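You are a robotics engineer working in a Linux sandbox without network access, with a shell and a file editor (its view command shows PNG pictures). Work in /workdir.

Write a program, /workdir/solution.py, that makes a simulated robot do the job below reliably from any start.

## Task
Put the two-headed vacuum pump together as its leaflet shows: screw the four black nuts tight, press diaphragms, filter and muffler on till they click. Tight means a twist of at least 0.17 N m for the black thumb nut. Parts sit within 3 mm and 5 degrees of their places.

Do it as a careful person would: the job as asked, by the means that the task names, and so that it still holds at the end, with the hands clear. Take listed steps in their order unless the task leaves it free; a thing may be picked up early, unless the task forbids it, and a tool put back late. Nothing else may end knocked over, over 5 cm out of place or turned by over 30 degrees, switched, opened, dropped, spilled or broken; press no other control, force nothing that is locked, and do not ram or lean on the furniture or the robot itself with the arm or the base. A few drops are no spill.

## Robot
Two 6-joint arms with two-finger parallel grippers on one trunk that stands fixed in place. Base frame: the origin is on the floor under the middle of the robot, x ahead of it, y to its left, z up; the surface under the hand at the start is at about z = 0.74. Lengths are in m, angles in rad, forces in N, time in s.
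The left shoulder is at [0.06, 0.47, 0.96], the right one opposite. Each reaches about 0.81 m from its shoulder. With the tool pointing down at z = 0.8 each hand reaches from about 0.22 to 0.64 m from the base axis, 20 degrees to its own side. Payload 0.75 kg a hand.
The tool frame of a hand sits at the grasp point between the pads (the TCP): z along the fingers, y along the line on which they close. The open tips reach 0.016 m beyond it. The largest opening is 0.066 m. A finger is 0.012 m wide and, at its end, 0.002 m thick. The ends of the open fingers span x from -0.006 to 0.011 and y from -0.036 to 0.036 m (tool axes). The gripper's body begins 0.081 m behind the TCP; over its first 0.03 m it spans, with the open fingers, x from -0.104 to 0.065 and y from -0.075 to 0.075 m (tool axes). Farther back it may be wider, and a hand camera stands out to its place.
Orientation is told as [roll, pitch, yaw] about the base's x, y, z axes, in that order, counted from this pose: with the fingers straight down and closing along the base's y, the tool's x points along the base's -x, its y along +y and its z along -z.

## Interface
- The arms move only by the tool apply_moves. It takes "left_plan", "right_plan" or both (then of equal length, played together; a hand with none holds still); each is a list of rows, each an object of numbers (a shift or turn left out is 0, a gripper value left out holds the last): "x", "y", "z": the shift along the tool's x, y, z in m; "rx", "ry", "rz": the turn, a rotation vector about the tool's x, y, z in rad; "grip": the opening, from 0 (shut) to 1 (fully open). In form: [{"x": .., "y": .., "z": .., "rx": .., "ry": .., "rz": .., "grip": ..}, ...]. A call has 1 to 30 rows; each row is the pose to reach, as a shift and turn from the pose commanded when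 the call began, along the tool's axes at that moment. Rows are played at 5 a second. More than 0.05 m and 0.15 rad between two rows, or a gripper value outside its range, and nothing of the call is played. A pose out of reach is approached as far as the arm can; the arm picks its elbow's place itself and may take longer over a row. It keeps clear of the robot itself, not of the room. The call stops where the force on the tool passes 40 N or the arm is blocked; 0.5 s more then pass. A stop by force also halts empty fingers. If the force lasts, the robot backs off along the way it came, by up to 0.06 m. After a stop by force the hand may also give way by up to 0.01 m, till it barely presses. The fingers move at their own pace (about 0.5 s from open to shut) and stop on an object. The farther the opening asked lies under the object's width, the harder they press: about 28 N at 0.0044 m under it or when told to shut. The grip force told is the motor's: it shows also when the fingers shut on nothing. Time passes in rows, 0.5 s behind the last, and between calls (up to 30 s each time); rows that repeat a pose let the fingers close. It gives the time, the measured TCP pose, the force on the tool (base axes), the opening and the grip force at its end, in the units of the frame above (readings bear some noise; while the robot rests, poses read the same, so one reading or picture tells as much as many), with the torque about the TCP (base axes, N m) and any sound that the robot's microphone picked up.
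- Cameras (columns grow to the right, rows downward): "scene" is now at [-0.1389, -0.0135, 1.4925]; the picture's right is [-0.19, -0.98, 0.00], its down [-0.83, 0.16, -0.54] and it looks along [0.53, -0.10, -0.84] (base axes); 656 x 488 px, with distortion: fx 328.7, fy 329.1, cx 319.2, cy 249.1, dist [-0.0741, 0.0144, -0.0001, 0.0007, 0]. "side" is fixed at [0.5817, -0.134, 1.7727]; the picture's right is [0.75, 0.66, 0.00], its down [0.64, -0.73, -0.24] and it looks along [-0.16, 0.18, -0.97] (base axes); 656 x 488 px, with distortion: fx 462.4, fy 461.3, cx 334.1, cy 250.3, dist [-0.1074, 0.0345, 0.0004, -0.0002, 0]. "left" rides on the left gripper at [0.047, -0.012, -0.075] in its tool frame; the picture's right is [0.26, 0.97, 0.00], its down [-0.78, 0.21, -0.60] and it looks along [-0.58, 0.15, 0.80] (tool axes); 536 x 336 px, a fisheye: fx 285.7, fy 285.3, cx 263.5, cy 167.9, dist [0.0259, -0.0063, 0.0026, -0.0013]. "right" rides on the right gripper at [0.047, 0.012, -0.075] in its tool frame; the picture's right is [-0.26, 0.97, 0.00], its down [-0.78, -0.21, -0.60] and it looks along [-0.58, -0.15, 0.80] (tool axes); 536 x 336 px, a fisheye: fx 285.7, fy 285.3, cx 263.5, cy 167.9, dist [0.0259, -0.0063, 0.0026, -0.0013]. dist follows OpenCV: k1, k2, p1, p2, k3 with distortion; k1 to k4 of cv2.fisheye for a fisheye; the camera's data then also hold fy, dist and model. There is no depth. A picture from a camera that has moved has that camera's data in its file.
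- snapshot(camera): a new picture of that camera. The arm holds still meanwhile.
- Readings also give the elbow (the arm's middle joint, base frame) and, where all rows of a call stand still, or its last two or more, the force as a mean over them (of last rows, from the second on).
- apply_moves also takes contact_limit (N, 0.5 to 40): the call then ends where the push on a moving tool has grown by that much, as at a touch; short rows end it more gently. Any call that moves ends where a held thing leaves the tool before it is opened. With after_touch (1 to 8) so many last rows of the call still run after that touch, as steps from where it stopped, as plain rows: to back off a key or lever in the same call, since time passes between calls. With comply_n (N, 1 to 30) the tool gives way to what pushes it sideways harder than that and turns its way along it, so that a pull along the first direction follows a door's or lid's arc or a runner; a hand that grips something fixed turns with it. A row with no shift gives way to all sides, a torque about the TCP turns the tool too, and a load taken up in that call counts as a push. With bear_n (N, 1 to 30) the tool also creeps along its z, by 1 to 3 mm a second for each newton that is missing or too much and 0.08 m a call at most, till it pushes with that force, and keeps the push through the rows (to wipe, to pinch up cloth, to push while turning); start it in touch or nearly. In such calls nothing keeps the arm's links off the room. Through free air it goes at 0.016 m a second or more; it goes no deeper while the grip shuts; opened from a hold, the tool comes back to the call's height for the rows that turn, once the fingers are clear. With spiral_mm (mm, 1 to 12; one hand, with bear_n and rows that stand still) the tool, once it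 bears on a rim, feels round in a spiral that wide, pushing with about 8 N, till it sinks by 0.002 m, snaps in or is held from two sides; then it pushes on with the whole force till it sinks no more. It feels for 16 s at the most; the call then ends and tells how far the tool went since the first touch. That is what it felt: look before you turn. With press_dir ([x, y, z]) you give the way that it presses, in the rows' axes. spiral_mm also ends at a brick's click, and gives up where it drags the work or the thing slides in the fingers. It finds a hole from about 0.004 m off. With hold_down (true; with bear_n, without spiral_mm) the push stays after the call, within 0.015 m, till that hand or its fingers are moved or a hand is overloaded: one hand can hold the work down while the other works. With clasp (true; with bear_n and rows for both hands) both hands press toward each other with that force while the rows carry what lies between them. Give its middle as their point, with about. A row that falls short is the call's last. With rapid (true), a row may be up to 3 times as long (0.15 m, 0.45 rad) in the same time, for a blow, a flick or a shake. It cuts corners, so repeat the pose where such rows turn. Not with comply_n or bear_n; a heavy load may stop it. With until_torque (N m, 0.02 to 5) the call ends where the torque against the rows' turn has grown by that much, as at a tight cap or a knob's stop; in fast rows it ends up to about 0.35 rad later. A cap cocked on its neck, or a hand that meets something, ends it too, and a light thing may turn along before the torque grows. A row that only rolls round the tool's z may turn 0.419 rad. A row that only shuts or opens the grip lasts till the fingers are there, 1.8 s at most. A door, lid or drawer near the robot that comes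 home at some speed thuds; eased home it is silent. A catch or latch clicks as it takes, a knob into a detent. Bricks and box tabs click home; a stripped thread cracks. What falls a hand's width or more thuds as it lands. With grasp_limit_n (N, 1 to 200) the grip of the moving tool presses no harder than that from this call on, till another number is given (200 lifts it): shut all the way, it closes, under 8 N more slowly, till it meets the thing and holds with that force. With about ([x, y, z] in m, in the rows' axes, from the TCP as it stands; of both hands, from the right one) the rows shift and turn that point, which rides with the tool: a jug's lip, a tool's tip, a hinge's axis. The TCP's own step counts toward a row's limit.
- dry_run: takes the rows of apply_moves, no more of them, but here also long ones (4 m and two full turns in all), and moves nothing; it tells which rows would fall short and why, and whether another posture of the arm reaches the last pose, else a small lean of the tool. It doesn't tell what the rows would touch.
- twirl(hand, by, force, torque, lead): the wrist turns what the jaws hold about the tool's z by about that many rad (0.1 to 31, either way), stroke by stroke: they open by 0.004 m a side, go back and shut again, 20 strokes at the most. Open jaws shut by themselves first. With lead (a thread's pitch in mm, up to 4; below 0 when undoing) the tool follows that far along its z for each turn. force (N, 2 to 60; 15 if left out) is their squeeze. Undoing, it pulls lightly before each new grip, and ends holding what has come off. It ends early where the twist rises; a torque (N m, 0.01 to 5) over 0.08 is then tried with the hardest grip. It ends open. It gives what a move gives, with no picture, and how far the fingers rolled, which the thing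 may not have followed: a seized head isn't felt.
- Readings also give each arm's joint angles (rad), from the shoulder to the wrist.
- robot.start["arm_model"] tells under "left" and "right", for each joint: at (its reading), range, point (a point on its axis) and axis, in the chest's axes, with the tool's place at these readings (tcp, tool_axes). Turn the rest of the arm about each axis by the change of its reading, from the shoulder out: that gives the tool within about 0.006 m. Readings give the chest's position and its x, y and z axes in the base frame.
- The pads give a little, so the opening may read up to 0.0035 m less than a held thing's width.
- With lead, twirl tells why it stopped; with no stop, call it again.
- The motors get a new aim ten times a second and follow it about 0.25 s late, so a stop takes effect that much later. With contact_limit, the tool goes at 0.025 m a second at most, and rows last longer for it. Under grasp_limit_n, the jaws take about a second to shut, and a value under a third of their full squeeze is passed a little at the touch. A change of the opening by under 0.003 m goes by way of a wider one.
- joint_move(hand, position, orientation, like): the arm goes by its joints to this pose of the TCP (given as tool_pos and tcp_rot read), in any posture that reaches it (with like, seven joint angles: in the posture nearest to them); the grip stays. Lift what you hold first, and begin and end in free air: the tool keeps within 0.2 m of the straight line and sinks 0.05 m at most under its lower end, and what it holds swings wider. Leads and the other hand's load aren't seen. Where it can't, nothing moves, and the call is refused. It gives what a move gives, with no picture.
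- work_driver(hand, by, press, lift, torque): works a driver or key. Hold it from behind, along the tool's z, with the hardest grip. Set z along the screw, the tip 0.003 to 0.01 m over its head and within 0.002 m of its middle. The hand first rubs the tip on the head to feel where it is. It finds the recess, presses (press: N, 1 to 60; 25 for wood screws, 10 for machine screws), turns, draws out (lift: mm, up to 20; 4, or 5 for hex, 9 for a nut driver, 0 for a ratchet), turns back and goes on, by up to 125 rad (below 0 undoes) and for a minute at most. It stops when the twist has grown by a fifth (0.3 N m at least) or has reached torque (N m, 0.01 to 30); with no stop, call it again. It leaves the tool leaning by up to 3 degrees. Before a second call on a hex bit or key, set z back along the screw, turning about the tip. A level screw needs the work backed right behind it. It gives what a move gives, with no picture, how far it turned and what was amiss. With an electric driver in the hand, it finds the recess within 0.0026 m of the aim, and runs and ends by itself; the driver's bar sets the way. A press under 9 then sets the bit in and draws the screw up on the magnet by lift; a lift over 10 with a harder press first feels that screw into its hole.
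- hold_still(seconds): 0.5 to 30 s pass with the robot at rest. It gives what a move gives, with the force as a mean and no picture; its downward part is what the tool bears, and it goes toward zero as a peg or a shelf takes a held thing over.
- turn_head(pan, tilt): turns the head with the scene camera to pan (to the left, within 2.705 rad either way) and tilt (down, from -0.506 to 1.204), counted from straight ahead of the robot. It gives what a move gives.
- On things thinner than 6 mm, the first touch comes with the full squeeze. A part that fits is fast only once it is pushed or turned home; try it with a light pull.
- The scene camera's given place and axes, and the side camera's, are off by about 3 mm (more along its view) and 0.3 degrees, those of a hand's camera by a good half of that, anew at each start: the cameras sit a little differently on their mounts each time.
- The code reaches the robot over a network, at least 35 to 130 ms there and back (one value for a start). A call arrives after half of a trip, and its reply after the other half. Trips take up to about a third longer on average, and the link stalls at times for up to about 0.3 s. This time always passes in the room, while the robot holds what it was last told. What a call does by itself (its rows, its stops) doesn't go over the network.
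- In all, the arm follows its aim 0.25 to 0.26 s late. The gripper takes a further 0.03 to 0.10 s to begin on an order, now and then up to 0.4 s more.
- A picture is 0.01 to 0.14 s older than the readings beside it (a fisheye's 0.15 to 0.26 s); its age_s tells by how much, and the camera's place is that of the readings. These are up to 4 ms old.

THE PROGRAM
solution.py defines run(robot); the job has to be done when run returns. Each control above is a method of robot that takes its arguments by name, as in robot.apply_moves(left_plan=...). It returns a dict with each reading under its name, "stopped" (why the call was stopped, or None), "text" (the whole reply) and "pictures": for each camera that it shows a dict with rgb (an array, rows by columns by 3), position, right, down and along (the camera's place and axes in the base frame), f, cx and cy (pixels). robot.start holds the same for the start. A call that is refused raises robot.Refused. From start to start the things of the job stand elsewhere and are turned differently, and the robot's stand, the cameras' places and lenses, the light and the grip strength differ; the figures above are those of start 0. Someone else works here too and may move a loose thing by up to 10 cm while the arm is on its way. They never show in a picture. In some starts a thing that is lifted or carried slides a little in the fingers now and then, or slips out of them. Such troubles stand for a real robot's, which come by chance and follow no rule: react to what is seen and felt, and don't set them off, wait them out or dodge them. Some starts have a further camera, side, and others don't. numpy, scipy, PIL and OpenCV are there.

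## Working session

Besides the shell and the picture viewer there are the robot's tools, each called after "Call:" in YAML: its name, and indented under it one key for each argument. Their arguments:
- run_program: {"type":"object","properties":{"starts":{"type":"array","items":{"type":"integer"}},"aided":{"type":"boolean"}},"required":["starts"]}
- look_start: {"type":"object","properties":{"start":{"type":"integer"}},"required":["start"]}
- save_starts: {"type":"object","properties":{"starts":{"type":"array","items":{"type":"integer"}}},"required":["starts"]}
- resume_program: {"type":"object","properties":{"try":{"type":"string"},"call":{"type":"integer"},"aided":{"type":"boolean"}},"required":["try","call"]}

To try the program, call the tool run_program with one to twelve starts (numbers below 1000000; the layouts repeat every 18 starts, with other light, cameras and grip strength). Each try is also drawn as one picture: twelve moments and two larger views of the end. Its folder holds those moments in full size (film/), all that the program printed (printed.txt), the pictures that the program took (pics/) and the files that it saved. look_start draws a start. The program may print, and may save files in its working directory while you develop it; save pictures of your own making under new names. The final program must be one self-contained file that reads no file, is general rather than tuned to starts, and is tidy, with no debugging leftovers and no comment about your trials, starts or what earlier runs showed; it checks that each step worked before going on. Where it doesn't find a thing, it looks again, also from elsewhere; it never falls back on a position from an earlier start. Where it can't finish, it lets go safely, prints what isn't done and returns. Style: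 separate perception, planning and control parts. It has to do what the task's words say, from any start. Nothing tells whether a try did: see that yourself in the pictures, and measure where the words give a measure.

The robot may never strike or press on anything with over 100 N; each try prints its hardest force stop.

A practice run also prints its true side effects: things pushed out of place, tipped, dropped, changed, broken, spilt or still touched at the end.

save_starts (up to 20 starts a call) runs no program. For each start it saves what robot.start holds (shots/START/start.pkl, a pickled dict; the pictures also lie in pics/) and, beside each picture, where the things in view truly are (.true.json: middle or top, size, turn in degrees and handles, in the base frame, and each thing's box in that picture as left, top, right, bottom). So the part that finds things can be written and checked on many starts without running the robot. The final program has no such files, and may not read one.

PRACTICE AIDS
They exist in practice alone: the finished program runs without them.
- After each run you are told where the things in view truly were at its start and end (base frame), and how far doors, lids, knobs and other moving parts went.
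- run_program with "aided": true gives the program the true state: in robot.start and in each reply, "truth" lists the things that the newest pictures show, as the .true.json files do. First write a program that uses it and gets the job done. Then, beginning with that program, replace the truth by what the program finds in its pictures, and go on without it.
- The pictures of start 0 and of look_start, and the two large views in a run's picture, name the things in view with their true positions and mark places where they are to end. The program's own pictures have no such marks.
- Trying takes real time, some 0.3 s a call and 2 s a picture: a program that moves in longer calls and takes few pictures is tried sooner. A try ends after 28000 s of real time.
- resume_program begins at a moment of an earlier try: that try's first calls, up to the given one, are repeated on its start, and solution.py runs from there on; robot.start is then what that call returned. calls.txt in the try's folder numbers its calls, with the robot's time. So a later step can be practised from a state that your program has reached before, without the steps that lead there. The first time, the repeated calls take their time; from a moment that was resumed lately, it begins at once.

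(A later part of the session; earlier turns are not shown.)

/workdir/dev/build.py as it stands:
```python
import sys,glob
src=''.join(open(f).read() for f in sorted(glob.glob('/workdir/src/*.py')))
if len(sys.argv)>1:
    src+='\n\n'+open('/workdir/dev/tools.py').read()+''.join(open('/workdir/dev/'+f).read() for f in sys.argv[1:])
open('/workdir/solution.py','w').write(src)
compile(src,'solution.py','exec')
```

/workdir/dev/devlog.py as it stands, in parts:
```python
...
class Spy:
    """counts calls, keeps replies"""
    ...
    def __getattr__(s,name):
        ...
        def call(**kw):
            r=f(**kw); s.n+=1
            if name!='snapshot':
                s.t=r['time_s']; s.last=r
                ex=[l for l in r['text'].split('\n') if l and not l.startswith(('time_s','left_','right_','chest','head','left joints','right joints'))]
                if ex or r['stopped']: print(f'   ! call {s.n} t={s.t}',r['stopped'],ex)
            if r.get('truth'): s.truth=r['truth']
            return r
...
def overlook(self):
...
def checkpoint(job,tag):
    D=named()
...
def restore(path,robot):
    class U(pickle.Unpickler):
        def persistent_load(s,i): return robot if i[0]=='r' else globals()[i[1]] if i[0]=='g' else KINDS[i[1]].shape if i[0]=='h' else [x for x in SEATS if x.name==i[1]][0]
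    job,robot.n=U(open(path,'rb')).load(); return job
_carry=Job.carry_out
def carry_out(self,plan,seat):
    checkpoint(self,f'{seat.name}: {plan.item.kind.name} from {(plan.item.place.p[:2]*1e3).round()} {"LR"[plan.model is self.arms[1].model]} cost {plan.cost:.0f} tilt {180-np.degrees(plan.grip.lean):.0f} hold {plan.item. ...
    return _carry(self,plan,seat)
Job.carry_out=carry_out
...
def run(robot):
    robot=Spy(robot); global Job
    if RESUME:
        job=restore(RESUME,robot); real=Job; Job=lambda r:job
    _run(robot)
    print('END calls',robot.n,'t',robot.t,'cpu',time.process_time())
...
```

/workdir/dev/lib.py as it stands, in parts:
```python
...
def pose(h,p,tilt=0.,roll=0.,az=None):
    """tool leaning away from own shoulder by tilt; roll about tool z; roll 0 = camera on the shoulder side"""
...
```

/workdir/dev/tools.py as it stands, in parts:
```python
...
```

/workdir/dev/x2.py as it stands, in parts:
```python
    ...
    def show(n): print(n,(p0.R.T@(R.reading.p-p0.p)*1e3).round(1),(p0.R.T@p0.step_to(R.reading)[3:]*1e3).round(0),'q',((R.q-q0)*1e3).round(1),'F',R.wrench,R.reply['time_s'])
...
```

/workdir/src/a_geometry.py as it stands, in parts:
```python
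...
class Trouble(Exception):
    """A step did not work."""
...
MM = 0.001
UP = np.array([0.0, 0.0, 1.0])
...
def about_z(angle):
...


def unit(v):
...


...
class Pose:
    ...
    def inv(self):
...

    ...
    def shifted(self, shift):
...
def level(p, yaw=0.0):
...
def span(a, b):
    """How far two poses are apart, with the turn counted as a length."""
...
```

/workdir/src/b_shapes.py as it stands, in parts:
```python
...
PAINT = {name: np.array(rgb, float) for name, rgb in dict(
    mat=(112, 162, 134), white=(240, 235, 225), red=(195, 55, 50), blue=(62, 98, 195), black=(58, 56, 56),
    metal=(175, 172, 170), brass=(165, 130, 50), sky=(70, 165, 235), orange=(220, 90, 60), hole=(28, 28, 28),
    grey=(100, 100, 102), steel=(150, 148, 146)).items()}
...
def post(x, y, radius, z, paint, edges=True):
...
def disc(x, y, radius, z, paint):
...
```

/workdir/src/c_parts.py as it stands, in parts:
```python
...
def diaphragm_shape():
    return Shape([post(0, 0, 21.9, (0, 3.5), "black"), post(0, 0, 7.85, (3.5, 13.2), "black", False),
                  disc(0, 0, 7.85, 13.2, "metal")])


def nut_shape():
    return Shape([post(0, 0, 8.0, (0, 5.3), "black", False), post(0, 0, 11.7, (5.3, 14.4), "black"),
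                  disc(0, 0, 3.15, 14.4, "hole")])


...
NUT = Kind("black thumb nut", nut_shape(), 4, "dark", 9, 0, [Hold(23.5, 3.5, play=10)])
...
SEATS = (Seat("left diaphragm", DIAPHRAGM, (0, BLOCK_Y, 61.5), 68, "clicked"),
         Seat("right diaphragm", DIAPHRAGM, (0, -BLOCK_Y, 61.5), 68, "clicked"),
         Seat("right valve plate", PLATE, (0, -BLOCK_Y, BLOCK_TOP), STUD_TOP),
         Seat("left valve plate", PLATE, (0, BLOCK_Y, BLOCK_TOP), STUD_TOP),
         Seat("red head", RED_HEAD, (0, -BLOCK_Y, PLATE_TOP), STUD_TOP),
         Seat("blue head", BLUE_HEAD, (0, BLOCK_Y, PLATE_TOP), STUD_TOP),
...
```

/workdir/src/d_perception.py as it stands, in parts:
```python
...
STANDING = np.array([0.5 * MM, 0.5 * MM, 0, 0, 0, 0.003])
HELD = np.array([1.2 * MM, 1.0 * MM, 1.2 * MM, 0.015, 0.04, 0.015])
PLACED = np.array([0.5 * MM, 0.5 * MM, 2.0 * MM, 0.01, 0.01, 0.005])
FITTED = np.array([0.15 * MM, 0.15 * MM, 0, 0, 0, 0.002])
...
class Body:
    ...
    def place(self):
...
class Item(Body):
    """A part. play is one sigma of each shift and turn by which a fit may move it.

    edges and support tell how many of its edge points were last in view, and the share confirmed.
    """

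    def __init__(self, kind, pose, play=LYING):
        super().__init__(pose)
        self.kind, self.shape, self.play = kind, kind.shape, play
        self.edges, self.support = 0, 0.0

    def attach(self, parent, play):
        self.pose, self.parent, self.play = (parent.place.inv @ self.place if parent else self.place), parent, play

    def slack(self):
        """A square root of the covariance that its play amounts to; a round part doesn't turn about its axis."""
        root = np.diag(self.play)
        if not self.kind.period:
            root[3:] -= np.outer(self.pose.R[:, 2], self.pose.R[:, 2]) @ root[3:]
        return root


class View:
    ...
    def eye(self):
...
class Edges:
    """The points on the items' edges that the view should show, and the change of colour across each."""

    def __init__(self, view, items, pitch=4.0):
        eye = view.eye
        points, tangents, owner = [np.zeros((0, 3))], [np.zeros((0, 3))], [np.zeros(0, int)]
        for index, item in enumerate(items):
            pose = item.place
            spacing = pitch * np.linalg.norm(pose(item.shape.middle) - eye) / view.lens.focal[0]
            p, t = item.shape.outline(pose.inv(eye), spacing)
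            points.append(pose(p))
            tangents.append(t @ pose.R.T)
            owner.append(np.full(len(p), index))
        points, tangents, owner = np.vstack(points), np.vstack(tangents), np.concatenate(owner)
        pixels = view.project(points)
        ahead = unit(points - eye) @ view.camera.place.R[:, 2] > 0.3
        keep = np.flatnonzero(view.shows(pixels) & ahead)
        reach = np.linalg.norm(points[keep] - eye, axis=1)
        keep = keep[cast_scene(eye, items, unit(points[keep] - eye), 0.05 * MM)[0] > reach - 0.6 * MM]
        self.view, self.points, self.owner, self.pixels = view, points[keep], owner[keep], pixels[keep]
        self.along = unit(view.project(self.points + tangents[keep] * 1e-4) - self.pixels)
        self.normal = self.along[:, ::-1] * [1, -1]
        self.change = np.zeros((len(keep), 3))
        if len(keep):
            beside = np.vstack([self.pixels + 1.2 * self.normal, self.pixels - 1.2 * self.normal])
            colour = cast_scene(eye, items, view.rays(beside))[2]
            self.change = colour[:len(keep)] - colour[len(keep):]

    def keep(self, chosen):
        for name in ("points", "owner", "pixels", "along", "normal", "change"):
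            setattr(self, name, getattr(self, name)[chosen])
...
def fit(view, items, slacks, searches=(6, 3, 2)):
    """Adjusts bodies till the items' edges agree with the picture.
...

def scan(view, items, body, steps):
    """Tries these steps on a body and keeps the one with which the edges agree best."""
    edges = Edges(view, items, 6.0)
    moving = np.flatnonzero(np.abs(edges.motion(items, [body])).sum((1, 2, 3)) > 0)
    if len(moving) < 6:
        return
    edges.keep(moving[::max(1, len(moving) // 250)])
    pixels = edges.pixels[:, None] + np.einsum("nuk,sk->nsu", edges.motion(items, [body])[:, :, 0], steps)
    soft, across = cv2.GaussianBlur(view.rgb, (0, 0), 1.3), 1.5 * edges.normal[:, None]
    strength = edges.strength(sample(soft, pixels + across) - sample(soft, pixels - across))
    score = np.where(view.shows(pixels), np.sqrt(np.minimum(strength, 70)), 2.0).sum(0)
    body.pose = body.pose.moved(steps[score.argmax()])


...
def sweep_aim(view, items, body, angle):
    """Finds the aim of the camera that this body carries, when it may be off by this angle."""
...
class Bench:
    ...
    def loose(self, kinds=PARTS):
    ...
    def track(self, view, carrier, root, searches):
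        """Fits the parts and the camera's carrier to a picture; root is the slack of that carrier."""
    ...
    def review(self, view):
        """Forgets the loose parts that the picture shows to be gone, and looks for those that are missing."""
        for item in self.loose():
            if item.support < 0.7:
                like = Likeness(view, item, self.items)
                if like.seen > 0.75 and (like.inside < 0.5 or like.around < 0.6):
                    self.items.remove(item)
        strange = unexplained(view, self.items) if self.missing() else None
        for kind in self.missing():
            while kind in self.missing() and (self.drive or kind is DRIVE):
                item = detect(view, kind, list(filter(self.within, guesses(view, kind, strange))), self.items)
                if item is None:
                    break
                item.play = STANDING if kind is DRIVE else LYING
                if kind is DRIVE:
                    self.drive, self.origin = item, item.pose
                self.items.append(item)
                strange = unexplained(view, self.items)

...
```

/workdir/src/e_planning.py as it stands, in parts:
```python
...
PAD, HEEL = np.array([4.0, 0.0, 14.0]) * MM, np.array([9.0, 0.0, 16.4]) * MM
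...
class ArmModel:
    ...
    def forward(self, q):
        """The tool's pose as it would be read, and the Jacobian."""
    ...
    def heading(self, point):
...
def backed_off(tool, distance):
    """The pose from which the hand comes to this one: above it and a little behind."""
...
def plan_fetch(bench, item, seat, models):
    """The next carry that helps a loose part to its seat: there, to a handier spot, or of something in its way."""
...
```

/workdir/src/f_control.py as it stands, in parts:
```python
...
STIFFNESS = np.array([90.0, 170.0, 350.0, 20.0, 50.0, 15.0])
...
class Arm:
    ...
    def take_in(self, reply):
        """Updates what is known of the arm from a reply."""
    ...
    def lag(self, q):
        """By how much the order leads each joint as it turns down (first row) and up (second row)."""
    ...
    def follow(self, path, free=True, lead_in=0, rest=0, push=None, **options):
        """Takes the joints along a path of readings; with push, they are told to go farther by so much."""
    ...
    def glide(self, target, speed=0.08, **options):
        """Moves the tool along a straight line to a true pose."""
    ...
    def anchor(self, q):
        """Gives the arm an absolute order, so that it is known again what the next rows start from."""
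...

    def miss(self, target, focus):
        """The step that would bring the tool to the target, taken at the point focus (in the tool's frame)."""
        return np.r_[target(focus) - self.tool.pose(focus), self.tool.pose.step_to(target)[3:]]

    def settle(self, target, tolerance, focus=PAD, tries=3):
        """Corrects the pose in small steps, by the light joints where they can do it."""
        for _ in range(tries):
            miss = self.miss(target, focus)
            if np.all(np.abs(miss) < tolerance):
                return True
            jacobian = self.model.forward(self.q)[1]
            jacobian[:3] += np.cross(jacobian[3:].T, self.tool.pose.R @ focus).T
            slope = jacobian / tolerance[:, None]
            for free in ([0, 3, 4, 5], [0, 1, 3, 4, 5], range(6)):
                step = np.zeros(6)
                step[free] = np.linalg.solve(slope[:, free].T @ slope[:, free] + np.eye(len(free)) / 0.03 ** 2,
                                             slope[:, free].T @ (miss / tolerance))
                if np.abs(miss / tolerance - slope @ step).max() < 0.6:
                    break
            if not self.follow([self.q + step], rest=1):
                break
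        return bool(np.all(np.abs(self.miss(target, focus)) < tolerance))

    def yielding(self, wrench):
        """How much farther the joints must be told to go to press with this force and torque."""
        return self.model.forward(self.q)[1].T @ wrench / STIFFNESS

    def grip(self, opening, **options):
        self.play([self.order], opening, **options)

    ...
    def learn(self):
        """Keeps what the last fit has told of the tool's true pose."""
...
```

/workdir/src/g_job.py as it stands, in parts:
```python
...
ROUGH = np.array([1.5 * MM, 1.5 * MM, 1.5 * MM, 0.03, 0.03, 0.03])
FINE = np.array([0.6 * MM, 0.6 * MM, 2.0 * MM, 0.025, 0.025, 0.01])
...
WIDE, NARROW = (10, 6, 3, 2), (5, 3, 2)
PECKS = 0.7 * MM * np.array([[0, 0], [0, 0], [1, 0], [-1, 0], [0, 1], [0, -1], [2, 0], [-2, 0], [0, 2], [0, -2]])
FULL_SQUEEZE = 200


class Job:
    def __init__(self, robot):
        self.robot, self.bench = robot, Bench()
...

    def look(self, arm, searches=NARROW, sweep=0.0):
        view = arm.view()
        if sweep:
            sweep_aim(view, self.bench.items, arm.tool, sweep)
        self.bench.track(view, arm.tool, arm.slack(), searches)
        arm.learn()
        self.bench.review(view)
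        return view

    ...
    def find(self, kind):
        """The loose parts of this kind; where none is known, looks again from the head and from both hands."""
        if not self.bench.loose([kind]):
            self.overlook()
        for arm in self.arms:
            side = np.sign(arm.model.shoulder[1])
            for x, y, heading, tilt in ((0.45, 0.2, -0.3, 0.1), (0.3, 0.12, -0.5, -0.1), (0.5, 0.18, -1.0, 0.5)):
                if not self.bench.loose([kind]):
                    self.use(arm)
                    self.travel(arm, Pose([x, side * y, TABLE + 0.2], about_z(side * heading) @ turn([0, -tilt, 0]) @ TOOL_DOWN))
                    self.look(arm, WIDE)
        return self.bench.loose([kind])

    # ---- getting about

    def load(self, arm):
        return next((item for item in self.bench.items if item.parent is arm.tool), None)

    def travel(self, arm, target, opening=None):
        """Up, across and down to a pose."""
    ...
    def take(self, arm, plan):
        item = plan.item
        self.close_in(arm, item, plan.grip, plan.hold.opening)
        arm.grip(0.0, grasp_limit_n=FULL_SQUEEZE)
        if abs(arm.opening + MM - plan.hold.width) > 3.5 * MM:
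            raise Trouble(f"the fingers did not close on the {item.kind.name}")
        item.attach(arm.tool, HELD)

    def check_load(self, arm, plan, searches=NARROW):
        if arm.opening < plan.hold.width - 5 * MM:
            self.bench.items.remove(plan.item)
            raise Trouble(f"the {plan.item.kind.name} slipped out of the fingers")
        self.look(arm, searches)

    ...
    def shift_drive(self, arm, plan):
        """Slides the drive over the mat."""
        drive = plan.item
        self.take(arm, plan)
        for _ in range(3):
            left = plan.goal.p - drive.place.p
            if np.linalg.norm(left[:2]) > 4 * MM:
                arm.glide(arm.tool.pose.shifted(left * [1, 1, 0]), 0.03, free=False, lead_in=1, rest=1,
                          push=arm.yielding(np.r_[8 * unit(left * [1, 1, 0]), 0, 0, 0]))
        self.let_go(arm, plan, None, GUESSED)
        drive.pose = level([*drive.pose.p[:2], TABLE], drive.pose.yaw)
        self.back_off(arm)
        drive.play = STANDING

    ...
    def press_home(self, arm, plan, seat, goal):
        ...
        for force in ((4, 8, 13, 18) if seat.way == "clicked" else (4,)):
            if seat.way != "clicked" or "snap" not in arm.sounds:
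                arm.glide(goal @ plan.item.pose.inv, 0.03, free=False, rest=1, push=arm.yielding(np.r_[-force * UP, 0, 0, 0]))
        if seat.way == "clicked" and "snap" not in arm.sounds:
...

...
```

View /workdir/dev/out/a.png

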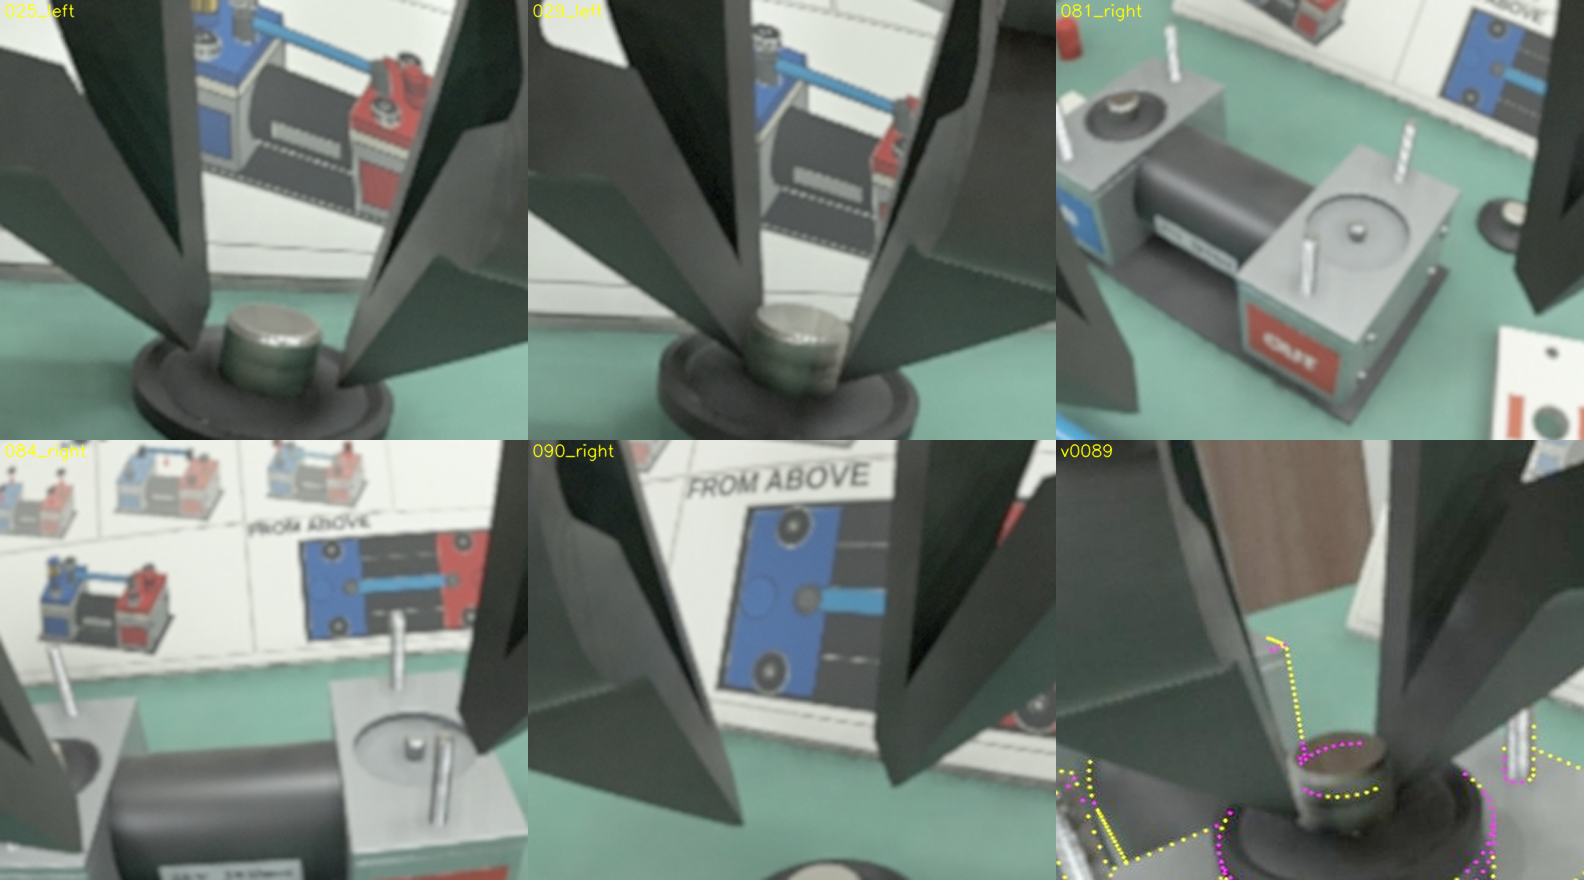

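```bash
cd /workdir; cp -r src src_old2; python3 - <<'E'
import re
def sub(f,a,b,n=1):
    s=open(f).read(); assert s.count(a)>=1,(f,a); open(f,'w').write(s.replace(a,b) if n==0 else s.replace(a,b,n))
P='src/d_perception.py'
sub(P,'HELD = np.array([1.2 * MM, 1.0 * MM, 1.2 * MM, 0.015, 0.04, 0.015])','HELD = np.array([0.25 * MM, 0.25 * MM, 1.5 * MM, 0.03, 0.03, 0.015])')
sub(P,'''play is one sigma of each shift and turn by which a fit may move it.''','''play is one sigma of each shift and turn (in the room's axes) by which a fit may move it.''')
sub(P,'''        root = np.diag(self.play)
        if not self.kind.period:''','''        root = np.kron(np.eye(2), self.parent.place.R.T if self.parent else np.eye(3)) * self.play
        if not self.kind.period:''')
sub(P,'''    """The points on the items' edges that the view should show, and the change of colour across each."""''','''    """The points on the items' edges that the view should show, and the change of colour across each.

    Edges between two black faces are left out: they hardly show.
    """''')
sub(P,'''            self.change = colour[:len(keep)] - colour[len(keep):]
''','''            self.change = colour[:len(keep)] - colour[len(keep):]
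            black = (colour.max(1) > PAINT["hole"].max()) & (colour.max(1) <= PAINT["black"].max())
            self.keep(~black.reshape(2, -1).all(0))
''')
sub(P,'''def scan(view, items, body, steps):''','''def refit(view, items, item, shifts):
    """Fits one part anew from each of these shifts of it, and keeps the fit that the picture bears out best."""
    close = [other for other in items if np.linalg.norm(other.place.p - item.place.p) < 0.15]
    start, axes, fits = item.pose, item.parent.place.R if item.parent else np.eye(3), []
    for shift in shifts:
        item.pose = start.shifted(shift @ axes)
        fit(view, close, {item: 2 * item.slack()}, (5, 3, 2))
        fits.append((item.support * (item.edges > 10) - np.linalg.norm(shift), item.pose, item.support))
    _, item.pose, item.support = max(fits, key=lambda each: each[0])
    if item.support < 0.5:
        item.pose = start


def scan(view, items, body, steps):''')
sub(P,'''                if like.seen > 0.75 and (like.inside < 0.5 or like.around < 0.6):''','''                if like.seen > 0.75 and (like.inside < 0.5 or max(like.around, item.support) < 0.4):''')
C='src/c_parts.py'
sub(C,'''post(0, 0, 7.85, (3.5, 13.2), "black", False),
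                  disc(0, 0, 7.85, 13.2, "metal")])''','''post(0, 0, 7.85, (3.5, 13.2), "black"),
                  disc(0, 0, 7.85, 13.2, "grey")])''')
sub(C,'post(0, 0, 11.7, (5.3, 14.4), "black")','post(0, 0, 11.9, (5.3, 14.4), "black")')
F='src/f_control.py'
sub(F,'''    def grip(self, opening, **options):''','''    def press(self, force, rows=3):
        """Bears down with this force where the tool stands."""
        self.follow([self.q] * rows, free=False, rest=1, push=self.yielding(-force * UP))

    def feel_round(self, focus, reach):
        """Keeps the push and rubs the point focus to and fro over a level patch, by the lighter joints."""
        outward = level((0, 0, 0), self.model.heading(self.tool.pose.p))
        rows = np.arange(1, 29)
        along = np.sin(rows * np.pi / 2) * np.minimum(1, np.minimum(rows, 29 - rows) / 3)
        across = 1.5 * np.sin(rows * np.pi / 14)
        light = np.linalg.pinv(self.jacobian(focus)[:3] * [1, 0, 1, 0.5, 1, 0]) * np.array([[1, 0, 1, 0.5, 1, 0]]).T
        self.follow(self.q + outward(reach * np.column_stack([along, across, 0 * rows])) @ light.T,
                    free=False, rest=1, push=self.push)

    def grip(self, opening, **options):''')
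sub(F,'''    def yielding(self, wrench):
        """How much farther the joints must be told to go to press with this force and torque."""
        return self.model.forward(self.q)[1].T @ wrench / STIFFNESS''','''    def yielding(self, force):
        """How much farther the joints must be told to go for the fingertips to press with this force."""
        return self.jacobian(PAD)[:3].T @ force / STIFFNESS''')
sub(F,'''            jacobian = self.model.forward(self.q)[1]
            jacobian[:3] += np.cross(jacobian[3:].T, self.tool.pose.R @ focus).T
            slope = jacobian / tolerance[:, None]''','''            slope = self.jacobian(focus) / tolerance[:, None]''')
sub(F,'''    def miss(self, target, focus):''','''    def jacobian(self, focus):
        """How the tool shifts at the point focus (in its own frame), and how it turns, with each joint."""
        jacobian = self.model.forward(self.q)[1]
        jacobian[:3] += np.cross(jacobian[3:].T, self.tool.pose.R @ focus).T
        return jacobian

    def miss(self, target, focus):''')
G='src/g_job.py'
sub(G,'''arm.yielding(np.r_[8 * unit(left * [1, 1, 0]), 0, 0, 0])''','''arm.yielding(8 * unit(left * [1, 1, 0]))''')
sub(G,'''arm.yielding(np.r_[-force * UP, 0, 0, 0])''','''arm.yielding(-force * UP)''')
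sub(G,'''    def look(self, arm, searches=NARROW, sweep=0.0):
        view = arm.view()
        if sweep:
            sweep_aim(view, self.bench.items, arm.tool, sweep)
        self.bench.track(view, arm.tool, arm.slack(), searches)
        arm.learn()
''','''    def look(self, arm, searches=NARROW, sweep=0.0, at=None):
        """Takes a picture from the hand and updates all that it shows; the part at is sought more widely."""
        view = arm.view()
        if sweep:
            sweep_aim(view, self.bench.items, arm.tool, sweep)
        self.bench.track(view, arm.tool, arm.slack(), searches)
        arm.learn()
        if at and at.support < 0.7:
            refit(view, self.bench.items, at, SLIDES if at.parent is arm.tool else LIFTS if at.parent else NUDGES)
''')
sub(G,'''FULL_SQUEEZE = 200
''','''FULL_SQUEEZE = 200
SLIDES = np.outer([0, -3, -6, -9, -12, -16, 3], UP) * MM
LIFTS = np.outer([0, 3, 6, 10, 15, 20], UP) * MM
NUDGES = np.array([[0, 0, 0], [4, 0, 0], [-4, 0, 0], [0, 4, 0], [0, -4, 0]]) * MM
''')
sub(G,'''        self.look(arm, WIDE)
        if item not in self.bench.items or span(expected, item.place) > 0.02:
            raise Trouble(f"the {item.kind.name} is no longer where it was")
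        arm.glide(backed_off(item.place @ grip, 0.014), 0.05, rest=1)
        self.look(arm)
        arm.glide((item.place @ grip).shifted(2 * MM * UP), 0.04, lead_in=1)
        arm.settle(item.place @ grip, ROUGH)
        self.look(arm)
''','''        self.check_place(arm, item, expected, WIDE)
        arm.glide(backed_off(item.place @ grip, 0.014), 0.05, rest=1)
        self.check_place(arm, item, expected)
        arm.glide((item.place @ grip).shifted(2 * MM * UP), 0.04, lead_in=1)
        arm.settle(item.place @ grip, ROUGH)
        self.check_place(arm, item, expected)

    def check_place(self, arm, item, expected, searches=NARROW):
        self.look(arm, searches, at=item)
        if item not in self.bench.items or span(expected, item.place) > 0.02:
            raise Trouble(f"the {item.kind.name} is no longer where it was")
''')
sub(G,'''        item.attach(arm.tool, HELD)

''','''        item.attach(arm.tool, HELD)
        item.pose = item.pose.shifted([0, -item.pose(plan.hold.at)[1], 0])

''')
sub(G,'''slipped out of the fingers")
        self.look(arm, searches)''','''slipped out of the fingers")
        self.look(arm, searches, at=plan.item)''')
E
cat > dev/x7.py <<'E'
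RESUME='/workdir/runs/014_start1/ck0305.pkl'
def assemble(self):
    seat=SEATS[6]; robot=self.robot
    for s in self.filled.values(): s.play=FITTED
    item=min(self.bench.loose([NUT]),key=lambda i:np.linalg.norm(i.place.p[:2]-[.444,.152]))
    plan=plan_fetch(self.bench,item,seat,[a.model for a in self.arms]); arm=self.arms[0]
    self.take(arm,plan)
    arm.glide(arm.tool.pose.shifted(0.015 * UP), 0.06, lead_in=1, rest=1); self.check_load(arm,plan)
    yaw=plan.goal.yaw - self.bench.drive.pose.yaw
    def goal(): return self.bench.drive.pose @ seat.pose @ level((0, 0, 0), yaw)
    def tool_at(height, aside=(0, 0)): return goal().shifted(np.r_[aside, height]) @ item.pose.inv
    def rel(): return (self.bench.drive.place.inv(item.place.p)*1e3).round(1)
    self.travel(arm, tool_at(seat.mouth + 0.014)); self.check_load(arm,plan)
    checkpoint(self,'hover')
    out=about_z(arm.model.heading(goal().p))[:2,:2]
    for off in ((0,0),(0,0),(1,0),(-1,0),(0,1),(0,-1),(2,0),(-2,0),(0,2),(0,-2),(2,2),(-2,-2),(0,3),(0,-3)):
        aside=out@off*MM
        arm.glide(tool_at(seat.mouth + 4 * MM,aside), 0.03, lead_in=1, rest=1); self.check_load(arm,plan)
        arm.settle(tool_at(seat.mouth + 3 * MM, aside), FINE, item.pose.p); a=rel()
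        arm.glide(tool_at(seat.mouth - 2.5 * MM, aside), 0.015, free=False, lead_in=1); b=rel()
        arm.press(3); c=rel(); d=None
        if c[2]>97:
            arm.feel_round(item.pose.p,2.5*MM); d=rel()
        print('TRIAL',off,a,b,c,d,arm.wrench)
        self.check_load(arm,plan)
        arm.follow([arm.q]*2,free=False)
        arm.glide(arm.tool.pose.shifted(UP*(goal().p[2]+seat.mouth+9*MM-item.place.p[2])), 0.04, free=False, lead_in=1, rest=1)
Job.assemble=assemble
E
python3 dev/build.py devlog.py x7.py
```

```text
(no output)
```

Call:
resume_program:
  try: "014_start1"
  call: 305
  aided: true

```text
start 1: the program ran to its end; ended at 372 s after 11 calls; force stops 1, the hardest at 40 N; side effects: none; picture: runs/015_start1/film.png
truly, at the start (base frame, m): valve plate middle [0.532, 0.132, 0.745], turned -92.0 degrees; blue pump head middle [0.51, -0.309, 0.752], turned -103.0 degrees; valve plate middle [0.535, -0.211, 0.745], turned -70.0 degrees; red pump head middle [0.534, 0.237, 0.752], turned -82.0 degrees; link pipe middle [0.405, -0.034, 0.753], turned -84.0 degrees; pump diaphragm middle [0.668, 0.112, 0.747], turned -74.0 degrees; black thumb nut middle [0.366, 0.068, 0.747], turned -98.0 degrees; black thumb nut middle [0.439, 0.155, 0.747], turned -99.0 degrees; pump diaphragm middle [0.65, -0.146, 0.747], turned -109.0 degrees; black thumb nut middle [0.353, -0.056, 0.747], turned -96.0 degrees; black thumb nut middle [0.325, -0.123, 0.747], turned -89.0 degrees; inlet filter middle [0.616, -0.333, 0.76], turned -118.0 degrees; exhaust muffler middle [0.625, 0.212, 0.755], turned -84.0 degrees; pump drive middle [0.54, -0.025, 0.79], turned -90.0 degrees
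truly, at the end (base frame, m): valve plate middle [0.629, -0.029, 0.749], turned -161.0 degrees; blue pump head middle [0.54, 0.045, 0.828], turned -90.0 degrees; valve plate middle [0.539, -0.095, 0.811], turned -89.0 degrees; red pump head middle [0.539, -0.095, 0.828], turned -90.0 degrees; link pipe middle [0.4, -0.067, 0.753], turned -69.0 degrees; pump diaphragm middle [0.539, 0.046, 0.808], turned -106.0 degrees; black thumb nut middle [0.366, 0.068, 0.747], turned -98.0 degrees; black thumb nut middle [0.453, 0.162, 0.75], turned -116.0 degrees; pump diaphragm middle [0.54, -0.094, 0.808], turned -85.0 degrees; black thumb nut middle [0.353, -0.056, 0.747], turned -96.0 degrees; black thumb nut middle [0.325, -0.123, 0.747], turned -89.0 degrees; inlet filter middle [0.616, -0.333, 0.76], turned -118.0 degrees; exhaust muffler middle [0.625, 0.212, 0.755], turned -84.0 degrees; pump drive middle [0.539, -0.024, 0.79], turned -90.0 degrees; ejector silencer middle [0.43, -0.575, 0.754], turned -90.0 degrees; cup stem middle [0.56, -0.445, 0.769], turned 90.0 degrees
   ! call 306 t=362.1 None ['stops so far: 1, the hardest at 40 N']
   ! call 307 t=363.4 None ['stops so far: 1, the hardest at 40 N']
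 look v0308 t363.4 l jump [-0.2  1.2  1.1  0.   0.3 -0. ] plat39:0.6 head48:0.5 pipe34:0.4
   ! call 309 t=365.7 None ['stops so far: 1, the hardest at 40 N']
 look v0310 t365.7 l jump [-0.4  0.3  0.4  0.1  0.1  0. ] plat48:0.5 head42:0.7
   ! call 311 t=367.8 None ['stops so far: 1, the hardest at 40 N']
   ! call 312 t=368.8 None ['stops so far: 1, the hardest at 40 N']
   ! call 313 t=369.8 None ['stops so far: 1, the hardest at 40 N']
   ! call 314 t=370.7 None ['stops so far: 1, the hardest at 40 N']
 look v0315 t370.7 l jump [-0.5  0.5 -0.6  0.   0.1 -0.1] driv312:0.6 plat45:0.2 head43:0.4 nut57:0.2
   ! call 316 t=371.9 None ['stops so far: 1, the hardest at 40 N']
Stopped: the fingers did not close on the black thumb nut.
END calls 316 t 371.9 cpu 2.138535104
```

View /workdir/runs/015_start1/film.png

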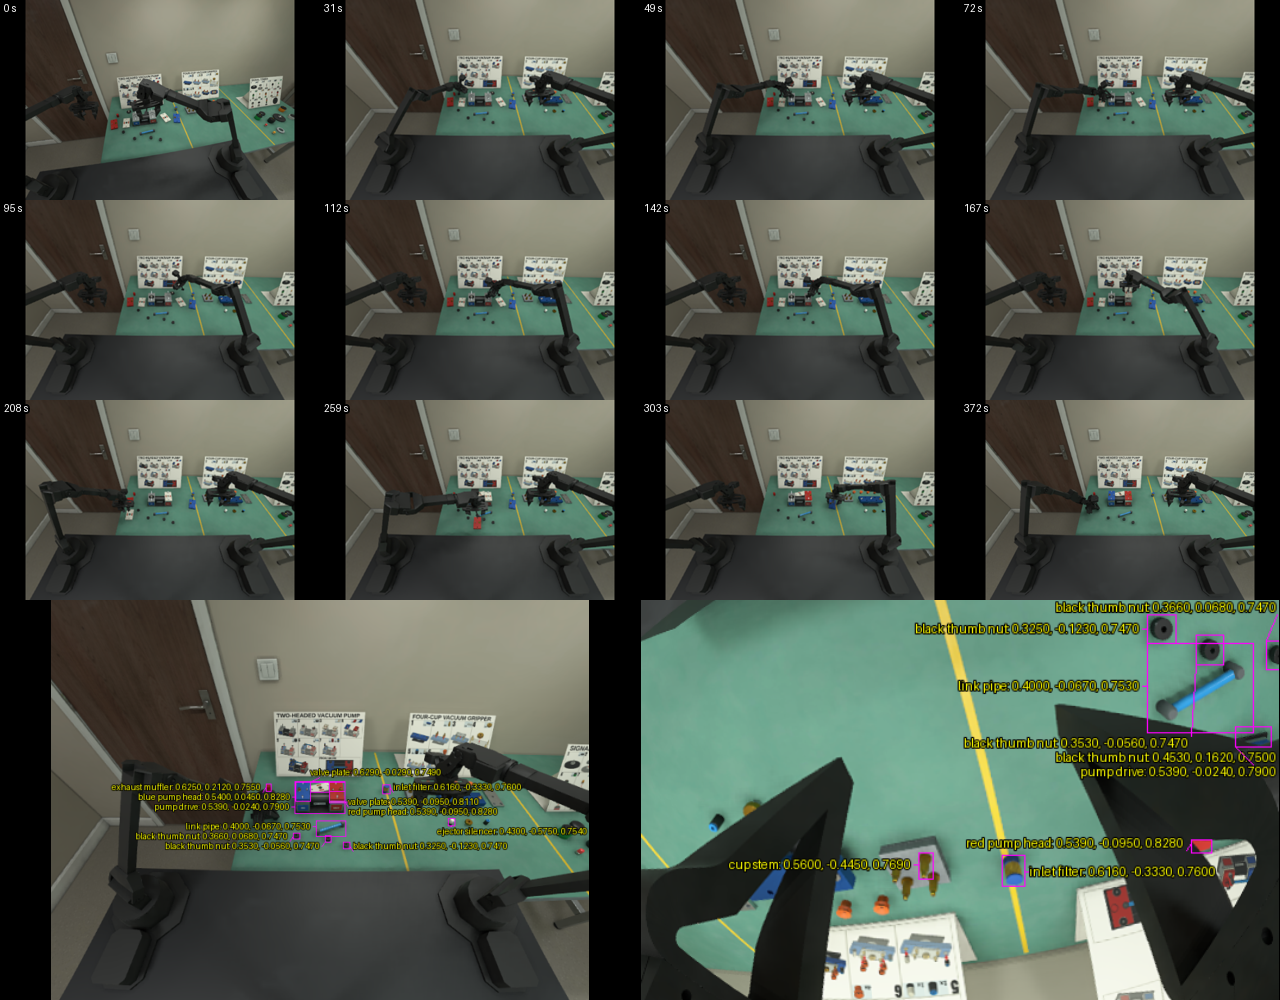

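```bash
cd /workdir; head -20 runs/015_start1/calls.txt; diff <(cut -d' ' -f1-4 runs/014_start1/calls.txt) <(cut -d' ' -f1-4 runs/015_start1/calls.txt) | head -20; grep -n '!' runs/014_start1/printed.txt | head
```

```text
1 1.6 s apply_moves
2 2.4 s joint_move
3 5.5 s apply_moves
4 6.3 s joint_move
5 7.5 s turn_head
6 8.6 s hold_still
7 8.7 s snapshot
8 18.2 s apply_moves
9 18.2 s snapshot
10 21.1 s apply_moves
11 21.1 s snapshot
12 24.9 s apply_moves
13 24.9 s snapshot
14 28.2 s apply_moves
15 29.5 s apply_moves
16 29.6 s snapshot
17 31.1 s apply_moves
18 31.1 s snapshot
19 32.4 s apply_moves
20 33.3 s apply_moves
9c9
< 9 18.3 s snapshot
---
> 9 18.2 s snapshot
11,301c11,301
< 11 21.2 s snapshot
< 12 25.0 s apply_moves
< 13 25.1 s snapshot
< 14 28.4 s apply_moves
< 15 29.7 s apply_moves
< 16 29.8 s snapshot
< 17 31.3 s apply_moves
< 18 31.3 s snapshot
< 19 32.6 s apply_moves
< 20 33.8 s apply_moves
< 21 33.8 s snapshot
< 22 35.0 s apply_moves
< 23 36.4 s apply_moves
< 24 36.5 s snapshot
< 25 38.3 s apply_moves
22:   ! call 60 t=71.4 None ['heard: snap']
50:   ! call 131 t=146.9 None ['heard: snap']
```

```bash
cd /workdir; python3 - <<'E'
s=open('dev/devlog.py').read()
s=s.replace("""    job,robot.n=U(open(path,'rb')).load(); return job""","""    job,robot.n=U(open(path,'rb')).load()
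    for arm in job.arms:
        if arm.side+'_tool_pos' in robot.start:
            arm.take_in(robot.start); arm.order=arm.q+arm.lag(arm.q).mean(0); arm.adrift=True; arm.push=np.zeros(6)
    return job""")
s=s.replace("'left joints','right joints'","'left joints','right joints','stops so far'")
open('dev/devlog.py','w').write(s)
s=open('dev/x7.py').read()
s=s.replace("    item=min(","    a=self.arms[0]; a.glide(backed_off(a.tool.pose,0.03),free=False); a.anchor(a.q); self.overlook()\n    item=min(")
open('dev/x7.py','w').write(s)
E
python3 dev/build.py devlog.py x7.py
```

```text
(no output)
```

Call:
resume_program:
  try: "014_start1"
  call: 305
  aided: true

```text
start 1: the program crashed; ended at 382 s after 19 calls; force stops 0; side effects: head nut is still touched; picture: runs/016_start1/film.png
truly, at the start (base frame, m): valve plate middle [0.532, 0.132, 0.745], turned -92.0 degrees; blue pump head middle [0.51, -0.309, 0.752], turned -103.0 degrees; valve plate middle [0.535, -0.211, 0.745], turned -70.0 degrees; red pump head middle [0.534, 0.237, 0.752], turned -82.0 degrees; link pipe middle [0.405, -0.034, 0.753], turned -84.0 degrees; pump diaphragm middle [0.668, 0.112, 0.747], turned -74.0 degrees; black thumb nut middle [0.366, 0.068, 0.747], turned -98.0 degrees; black thumb nut middle [0.439, 0.155, 0.747], turned -99.0 degrees; pump diaphragm middle [0.65, -0.146, 0.747], turned -109.0 degrees; black thumb nut middle [0.353, -0.056, 0.747], turned -96.0 degrees; black thumb nut middle [0.325, -0.123, 0.747], turned -89.0 degrees; inlet filter middle [0.616, -0.333, 0.76], turned -118.0 degrees; exhaust muffler middle [0.625, 0.212, 0.755], turned -84.0 degrees; pump drive middle [0.54, -0.025, 0.79], turned -90.0 degrees
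truly, at the end (base frame, m): valve plate middle [0.629, -0.029, 0.749], turned -161.0 degrees; blue pump head middle [0.54, 0.045, 0.828], turned -90.0 degrees; valve plate middle [0.539, -0.095, 0.811], turned -89.0 degrees; red pump head middle [0.539, -0.095, 0.828], turned -90.0 degrees; link pipe middle [0.4, -0.067, 0.753], turned -69.0 degrees; black thumb nut middle [0.366, 0.068, 0.747], turned -98.0 degrees; black thumb nut middle [0.578, 0.044, 0.861], turned -45.0 degrees; black thumb nut middle [0.353, -0.056, 0.747], turned -96.0 degrees; black thumb nut middle [0.325, -0.123, 0.747], turned -89.0 degrees; inlet filter middle [0.616, -0.333, 0.76], turned -118.0 degrees; exhaust muffler middle [0.625, 0.212, 0.755], turned -84.0 degrees; pump drive middle [0.539, -0.024, 0.79], turned -90.0 degrees; vacuum pump leaflet middle [0.814, -0.025, 0.873], turned -90.0 degrees; ejector silencer middle [0.43, -0.575, 0.754], turned -90.0 degrees; cup stem middle [0.56, -0.445, 0.769], turned 90.0 degrees; cup stem middle [0.56, -0.485, 0.769], turned 90.0 degrees
 overlook v0309 [(' drive', 545.0, -28.0), (' plate', 544.0, -99.0), (' plate', 544.0, 43.0), ('p head', 545.0, 42.0), ('p head', 544.0, -99.0), ('phragm', 544.0, -99.0), ('phragm', 545.0, 42.0), ('filter', 620.0, -338.0), ('uffler', 631.0, 209.0), ('mb nut', 444.0, 152.0), ('mb nut', 370.0, 67.0), ('mb nut', 357.0, -58.0), ('mb nut', 328.0, -126.0), ('k pipe', 404.0, -69.0)] missing []
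 look v0312 t369.0 l jump [-0.2  0.6  0.9  0.   0.1  0.1] plat40:0.4 head52:0.5
 look v0314 t370.8 l jump [-0.1  0.4  0.1 -0.   0.1  0. ] plat52:0.4 head43:0.4
 look v0318 t374.1 l jump [-0.2  0.3  0.2  0.   0.   0.1] driv281:0.7 plat43:0.7 head41:0.1
 look v0321 t376.7 l jump [-0.2  0.4 -0.1 -0.   0.1  0. ] nut38:1.0 | grip [ 8.9  0.1 20.8] at [-100.8  181.9   16.6    1.1    0.2    5.9] TRUE [-99. 178.  16.] yaw -9 tilt 1
 look v0324 t382.0 l jump [ 0.4 -0.9  1.   0.2 -0.  -0. ] driv135:0.6 plat26:0.2 nut37:1.0 | grip [ 9.   0.1 21. ] at [ 39.3  69.7 114.6   0.7   0.2  59.7] TRUE [ 39.  68. 113.] yaw 45 tilt 1
Traceback (most recent call last):
  File "solution.py", line 1838, in run
    _run(robot)
    ~~~~^^^^^^^
  File "solution.py", line 1731, in run
    job.assemble()
    ~~~~~~~~~~~~^^
  File "solution.py", line 1855, in assemble
    checkpoint(self,'hover')
    ~~~~~~~~~~^^^^^^^^^^^^^^
  File "solution.py", line 1814, in checkpoint
    with open(f'ck{n:04d}.pkl','wb') as f: P(f).dump((job,n))
                                           ~~~~~~~~~^^^^^^^^^
_pickle.PicklingError: Can't pickle <class '<run_path>.Job'>: import of module '<run_path>' failed
```

```bash
cd /workdir; python3 - <<'E'
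s=open('dev/devlog.py').read()
s=s.replace("robot=Spy(robot); global Job","robot=Spy(robot)").replace("real=Job; Job=lambda r:job","Job.__init__=lambda self,r:self.__dict__.update(job.__dict__)")
open('dev/devlog.py','w').write(s)
E
python3 dev/build.py devlog.py x7.py
```

```text
(no output)
```

Call:
resume_program:
  try: "014_start1"
  call: 305
  aided: true

```text
start 1: the program ran to its end; ended at 524 s after 159 calls; force stops 2, the hardest at 40 N; side effects: head nut is still touched; picture: runs/017_start1/film.png
truly, at the start (base frame, m): valve plate middle [0.532, 0.132, 0.745], turned -92.0 degrees; blue pump head middle [0.51, -0.309, 0.752], turned -103.0 degrees; valve plate middle [0.535, -0.211, 0.745], turned -70.0 degrees; red pump head middle [0.534, 0.237, 0.752], turned -82.0 degrees; link pipe middle [0.405, -0.034, 0.753], turned -84.0 degrees; pump diaphragm middle [0.668, 0.112, 0.747], turned -74.0 degrees; black thumb nut middle [0.366, 0.068, 0.747], turned -98.0 degrees; black thumb nut middle [0.439, 0.155, 0.747], turned -99.0 degrees; pump diaphragm middle [0.65, -0.146, 0.747], turned -109.0 degrees; black thumb nut middle [0.353, -0.056, 0.747], turned -96.0 degrees; black thumb nut middle [0.325, -0.123, 0.747], turned -89.0 degrees; inlet filter middle [0.616, -0.333, 0.76], turned -118.0 degrees; exhaust muffler middle [0.625, 0.212, 0.755], turned -84.0 degrees; pump drive middle [0.54, -0.025, 0.79], turned -90.0 degrees
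truly, at the end (base frame, m): valve plate middle [0.631, -0.027, 0.745], turned -163.0 degrees; blue pump head middle [0.52, 0.055, 0.828], turned -82.0 degrees; valve plate middle [0.538, -0.082, 0.811], turned -82.0 degrees; red pump head middle [0.538, -0.082, 0.828], turned -82.0 degrees; link pipe middle [0.4, -0.067, 0.753], turned -69.0 degrees; black thumb nut middle [0.366, 0.068, 0.747], turned -98.0 degrees; black thumb nut middle [0.558, 0.062, 0.841], turned -46.0 degrees; black thumb nut middle [0.353, -0.056, 0.747], turned -96.0 degrees; black thumb nut middle [0.325, -0.123, 0.747], turned -89.0 degrees; inlet filter middle [0.616, -0.333, 0.76], turned -118.0 degrees; exhaust muffler middle [0.625, 0.212, 0.755], turned -84.0 degrees; pump drive middle [0.529, -0.013, 0.79], turned -82.0 degrees; vacuum pump leaflet middle [0.814, -0.025, 0.873], turned -90.0 degrees; ejector silencer middle [0.43, -0.575, 0.754], turned -90.0 degrees; cup stem middle [0.56, -0.445, 0.769], turned 90.0 degrees; cup stem middle [0.56, -0.485, 0.769], turned 90.0 degrees
IAL (2, 2) [38.5 71.5 97.4] [40.2 73.6 93.1] [40.4 73.5 93.1] None [-21.1   18.4    6.2   -0.11  -0.09  -0.09]
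 look v0432 t489.8 l jump [-0.3 -0.8  1.6 -0.1  0.  -0.1] driv136:0.7 plat53:0.3 nut36:1.0 | grip [ 9.1  0.6 23. ] at [39.8 71.8 94.2  1.2  0.8 60. ] TRUE [40. 70. 94.] yaw 38 tilt 0
   ! call 435 t=495.0 stopped in row 6 (left hand): the force on the tool passed its limit at 40 N (the readings are from after the stop); the commanded pose is now the measured one ['stopped in row 6 (left hand): the force on the tool passed its limit at 40 N (the readings are from after the stop); the commanded pose is now the measured one']
 look v0436 t495.0 l jump [ 0.2 -0.6  0.4  0.1 -0.1 -0.1] driv139:0.6 plat53:0.4 head182:0.2 nut37:1.0 | grip [ 9.3  0.6 23.3] at [37.4 72.8 94.7  1.   0.1 60.2] TRUE [40. 70. 94.] yaw 37 tilt 0
TRIAL (-2, -2) [37.2 72.7 95.2] [37.4 72.7 95.1] [37.3 72.7 95. ] None [ 8.   -5.5  -5.7  -0.21 -0.19  0.01]
 look v0442 t500.6 l jump [ 0.6 -0.1 -0.2  0.1 -0.  -0.2] driv135:0.6 plat44:0.2 head174:0.6 nut37:1.0 | grip [ 9.3  0.6 23.3] at [39.1 72.2 94.8  0.8 -0.2 59.2] TRUE [40. 70. 94.] yaw 37 tilt 0
 look v0446 t504.8 l jump [ 0.3 -0.2 -0.4  0.1  0.1 -0.1] driv136:0.7 plat39:0.0 head170:0.5 nut37:1.0 | grip [ 9.4  0.6 23.4] at [38.  72.6 95.5  0.9 -0.  59.3] TRUE [40. 70. 95.] yaw 37 tilt 1
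   ! call 450 t=509.4 stopped in row 3 (left hand): the force on the tool passed its limit at 40 N (the readings are from after the stop); the commanded pose is now the measured one ['stopped in row 3 (left hand): the force on the tool passed its limit at 40 N (the readings are from after the stop); the commanded pose is now the measured one']
TRIAL (0, 3) [38.6 72.6 95.2] [39.6 72.4 94.1] [39.4 72.5 94. ] None [ 9.8  -8.6   8.8   0.25  0.37  0.02]
 look v0452 t510.8 l jump [ 0.1 -0.2  0.3 -0.1 -0.  -0.1] driv133:0.6 plat38:0.0 nut37:1.0 | grip [ 9.5  0.6 23.5] at [39.7 71.7 94.2  0.8  0.5 59.5] TRUE [40. 70. 94.] yaw 37 tilt 0
 look v0456 t514.9 l jump [ 0.6 -0.4 -0.   0.1  0.  -0.2] driv135:0.7 plat38:0.1 head165:0.7 nut37:1.0 | grip [ 9.5  0.6 23.5] at [39.  72.4 94.7  1.1  0.3 59.5] TRUE [39. 70. 94.] yaw 37 tilt 0
TRIAL (0, -3) [38.9 72.2 95. ] [39.3 72.1 94.8] [39.3 72.2 94.8] None [ 15.8  -12.2   -3.1    0.25   0.19   0.05]
 look v0462 t520.9 l jump [ 0.1 -0.1 -0.3 -0.   0.  -0.1] driv130:0.7 plat38:0.0 nut38:1.0 | grip [ 9.6  0.6 23.7] at [39.6 71.9 94.3  0.6  0.1 60. ] TRUE [40. 70. 94.] yaw 37 tilt 0
END calls 464 t 523.5 cpu 8.786647682
```

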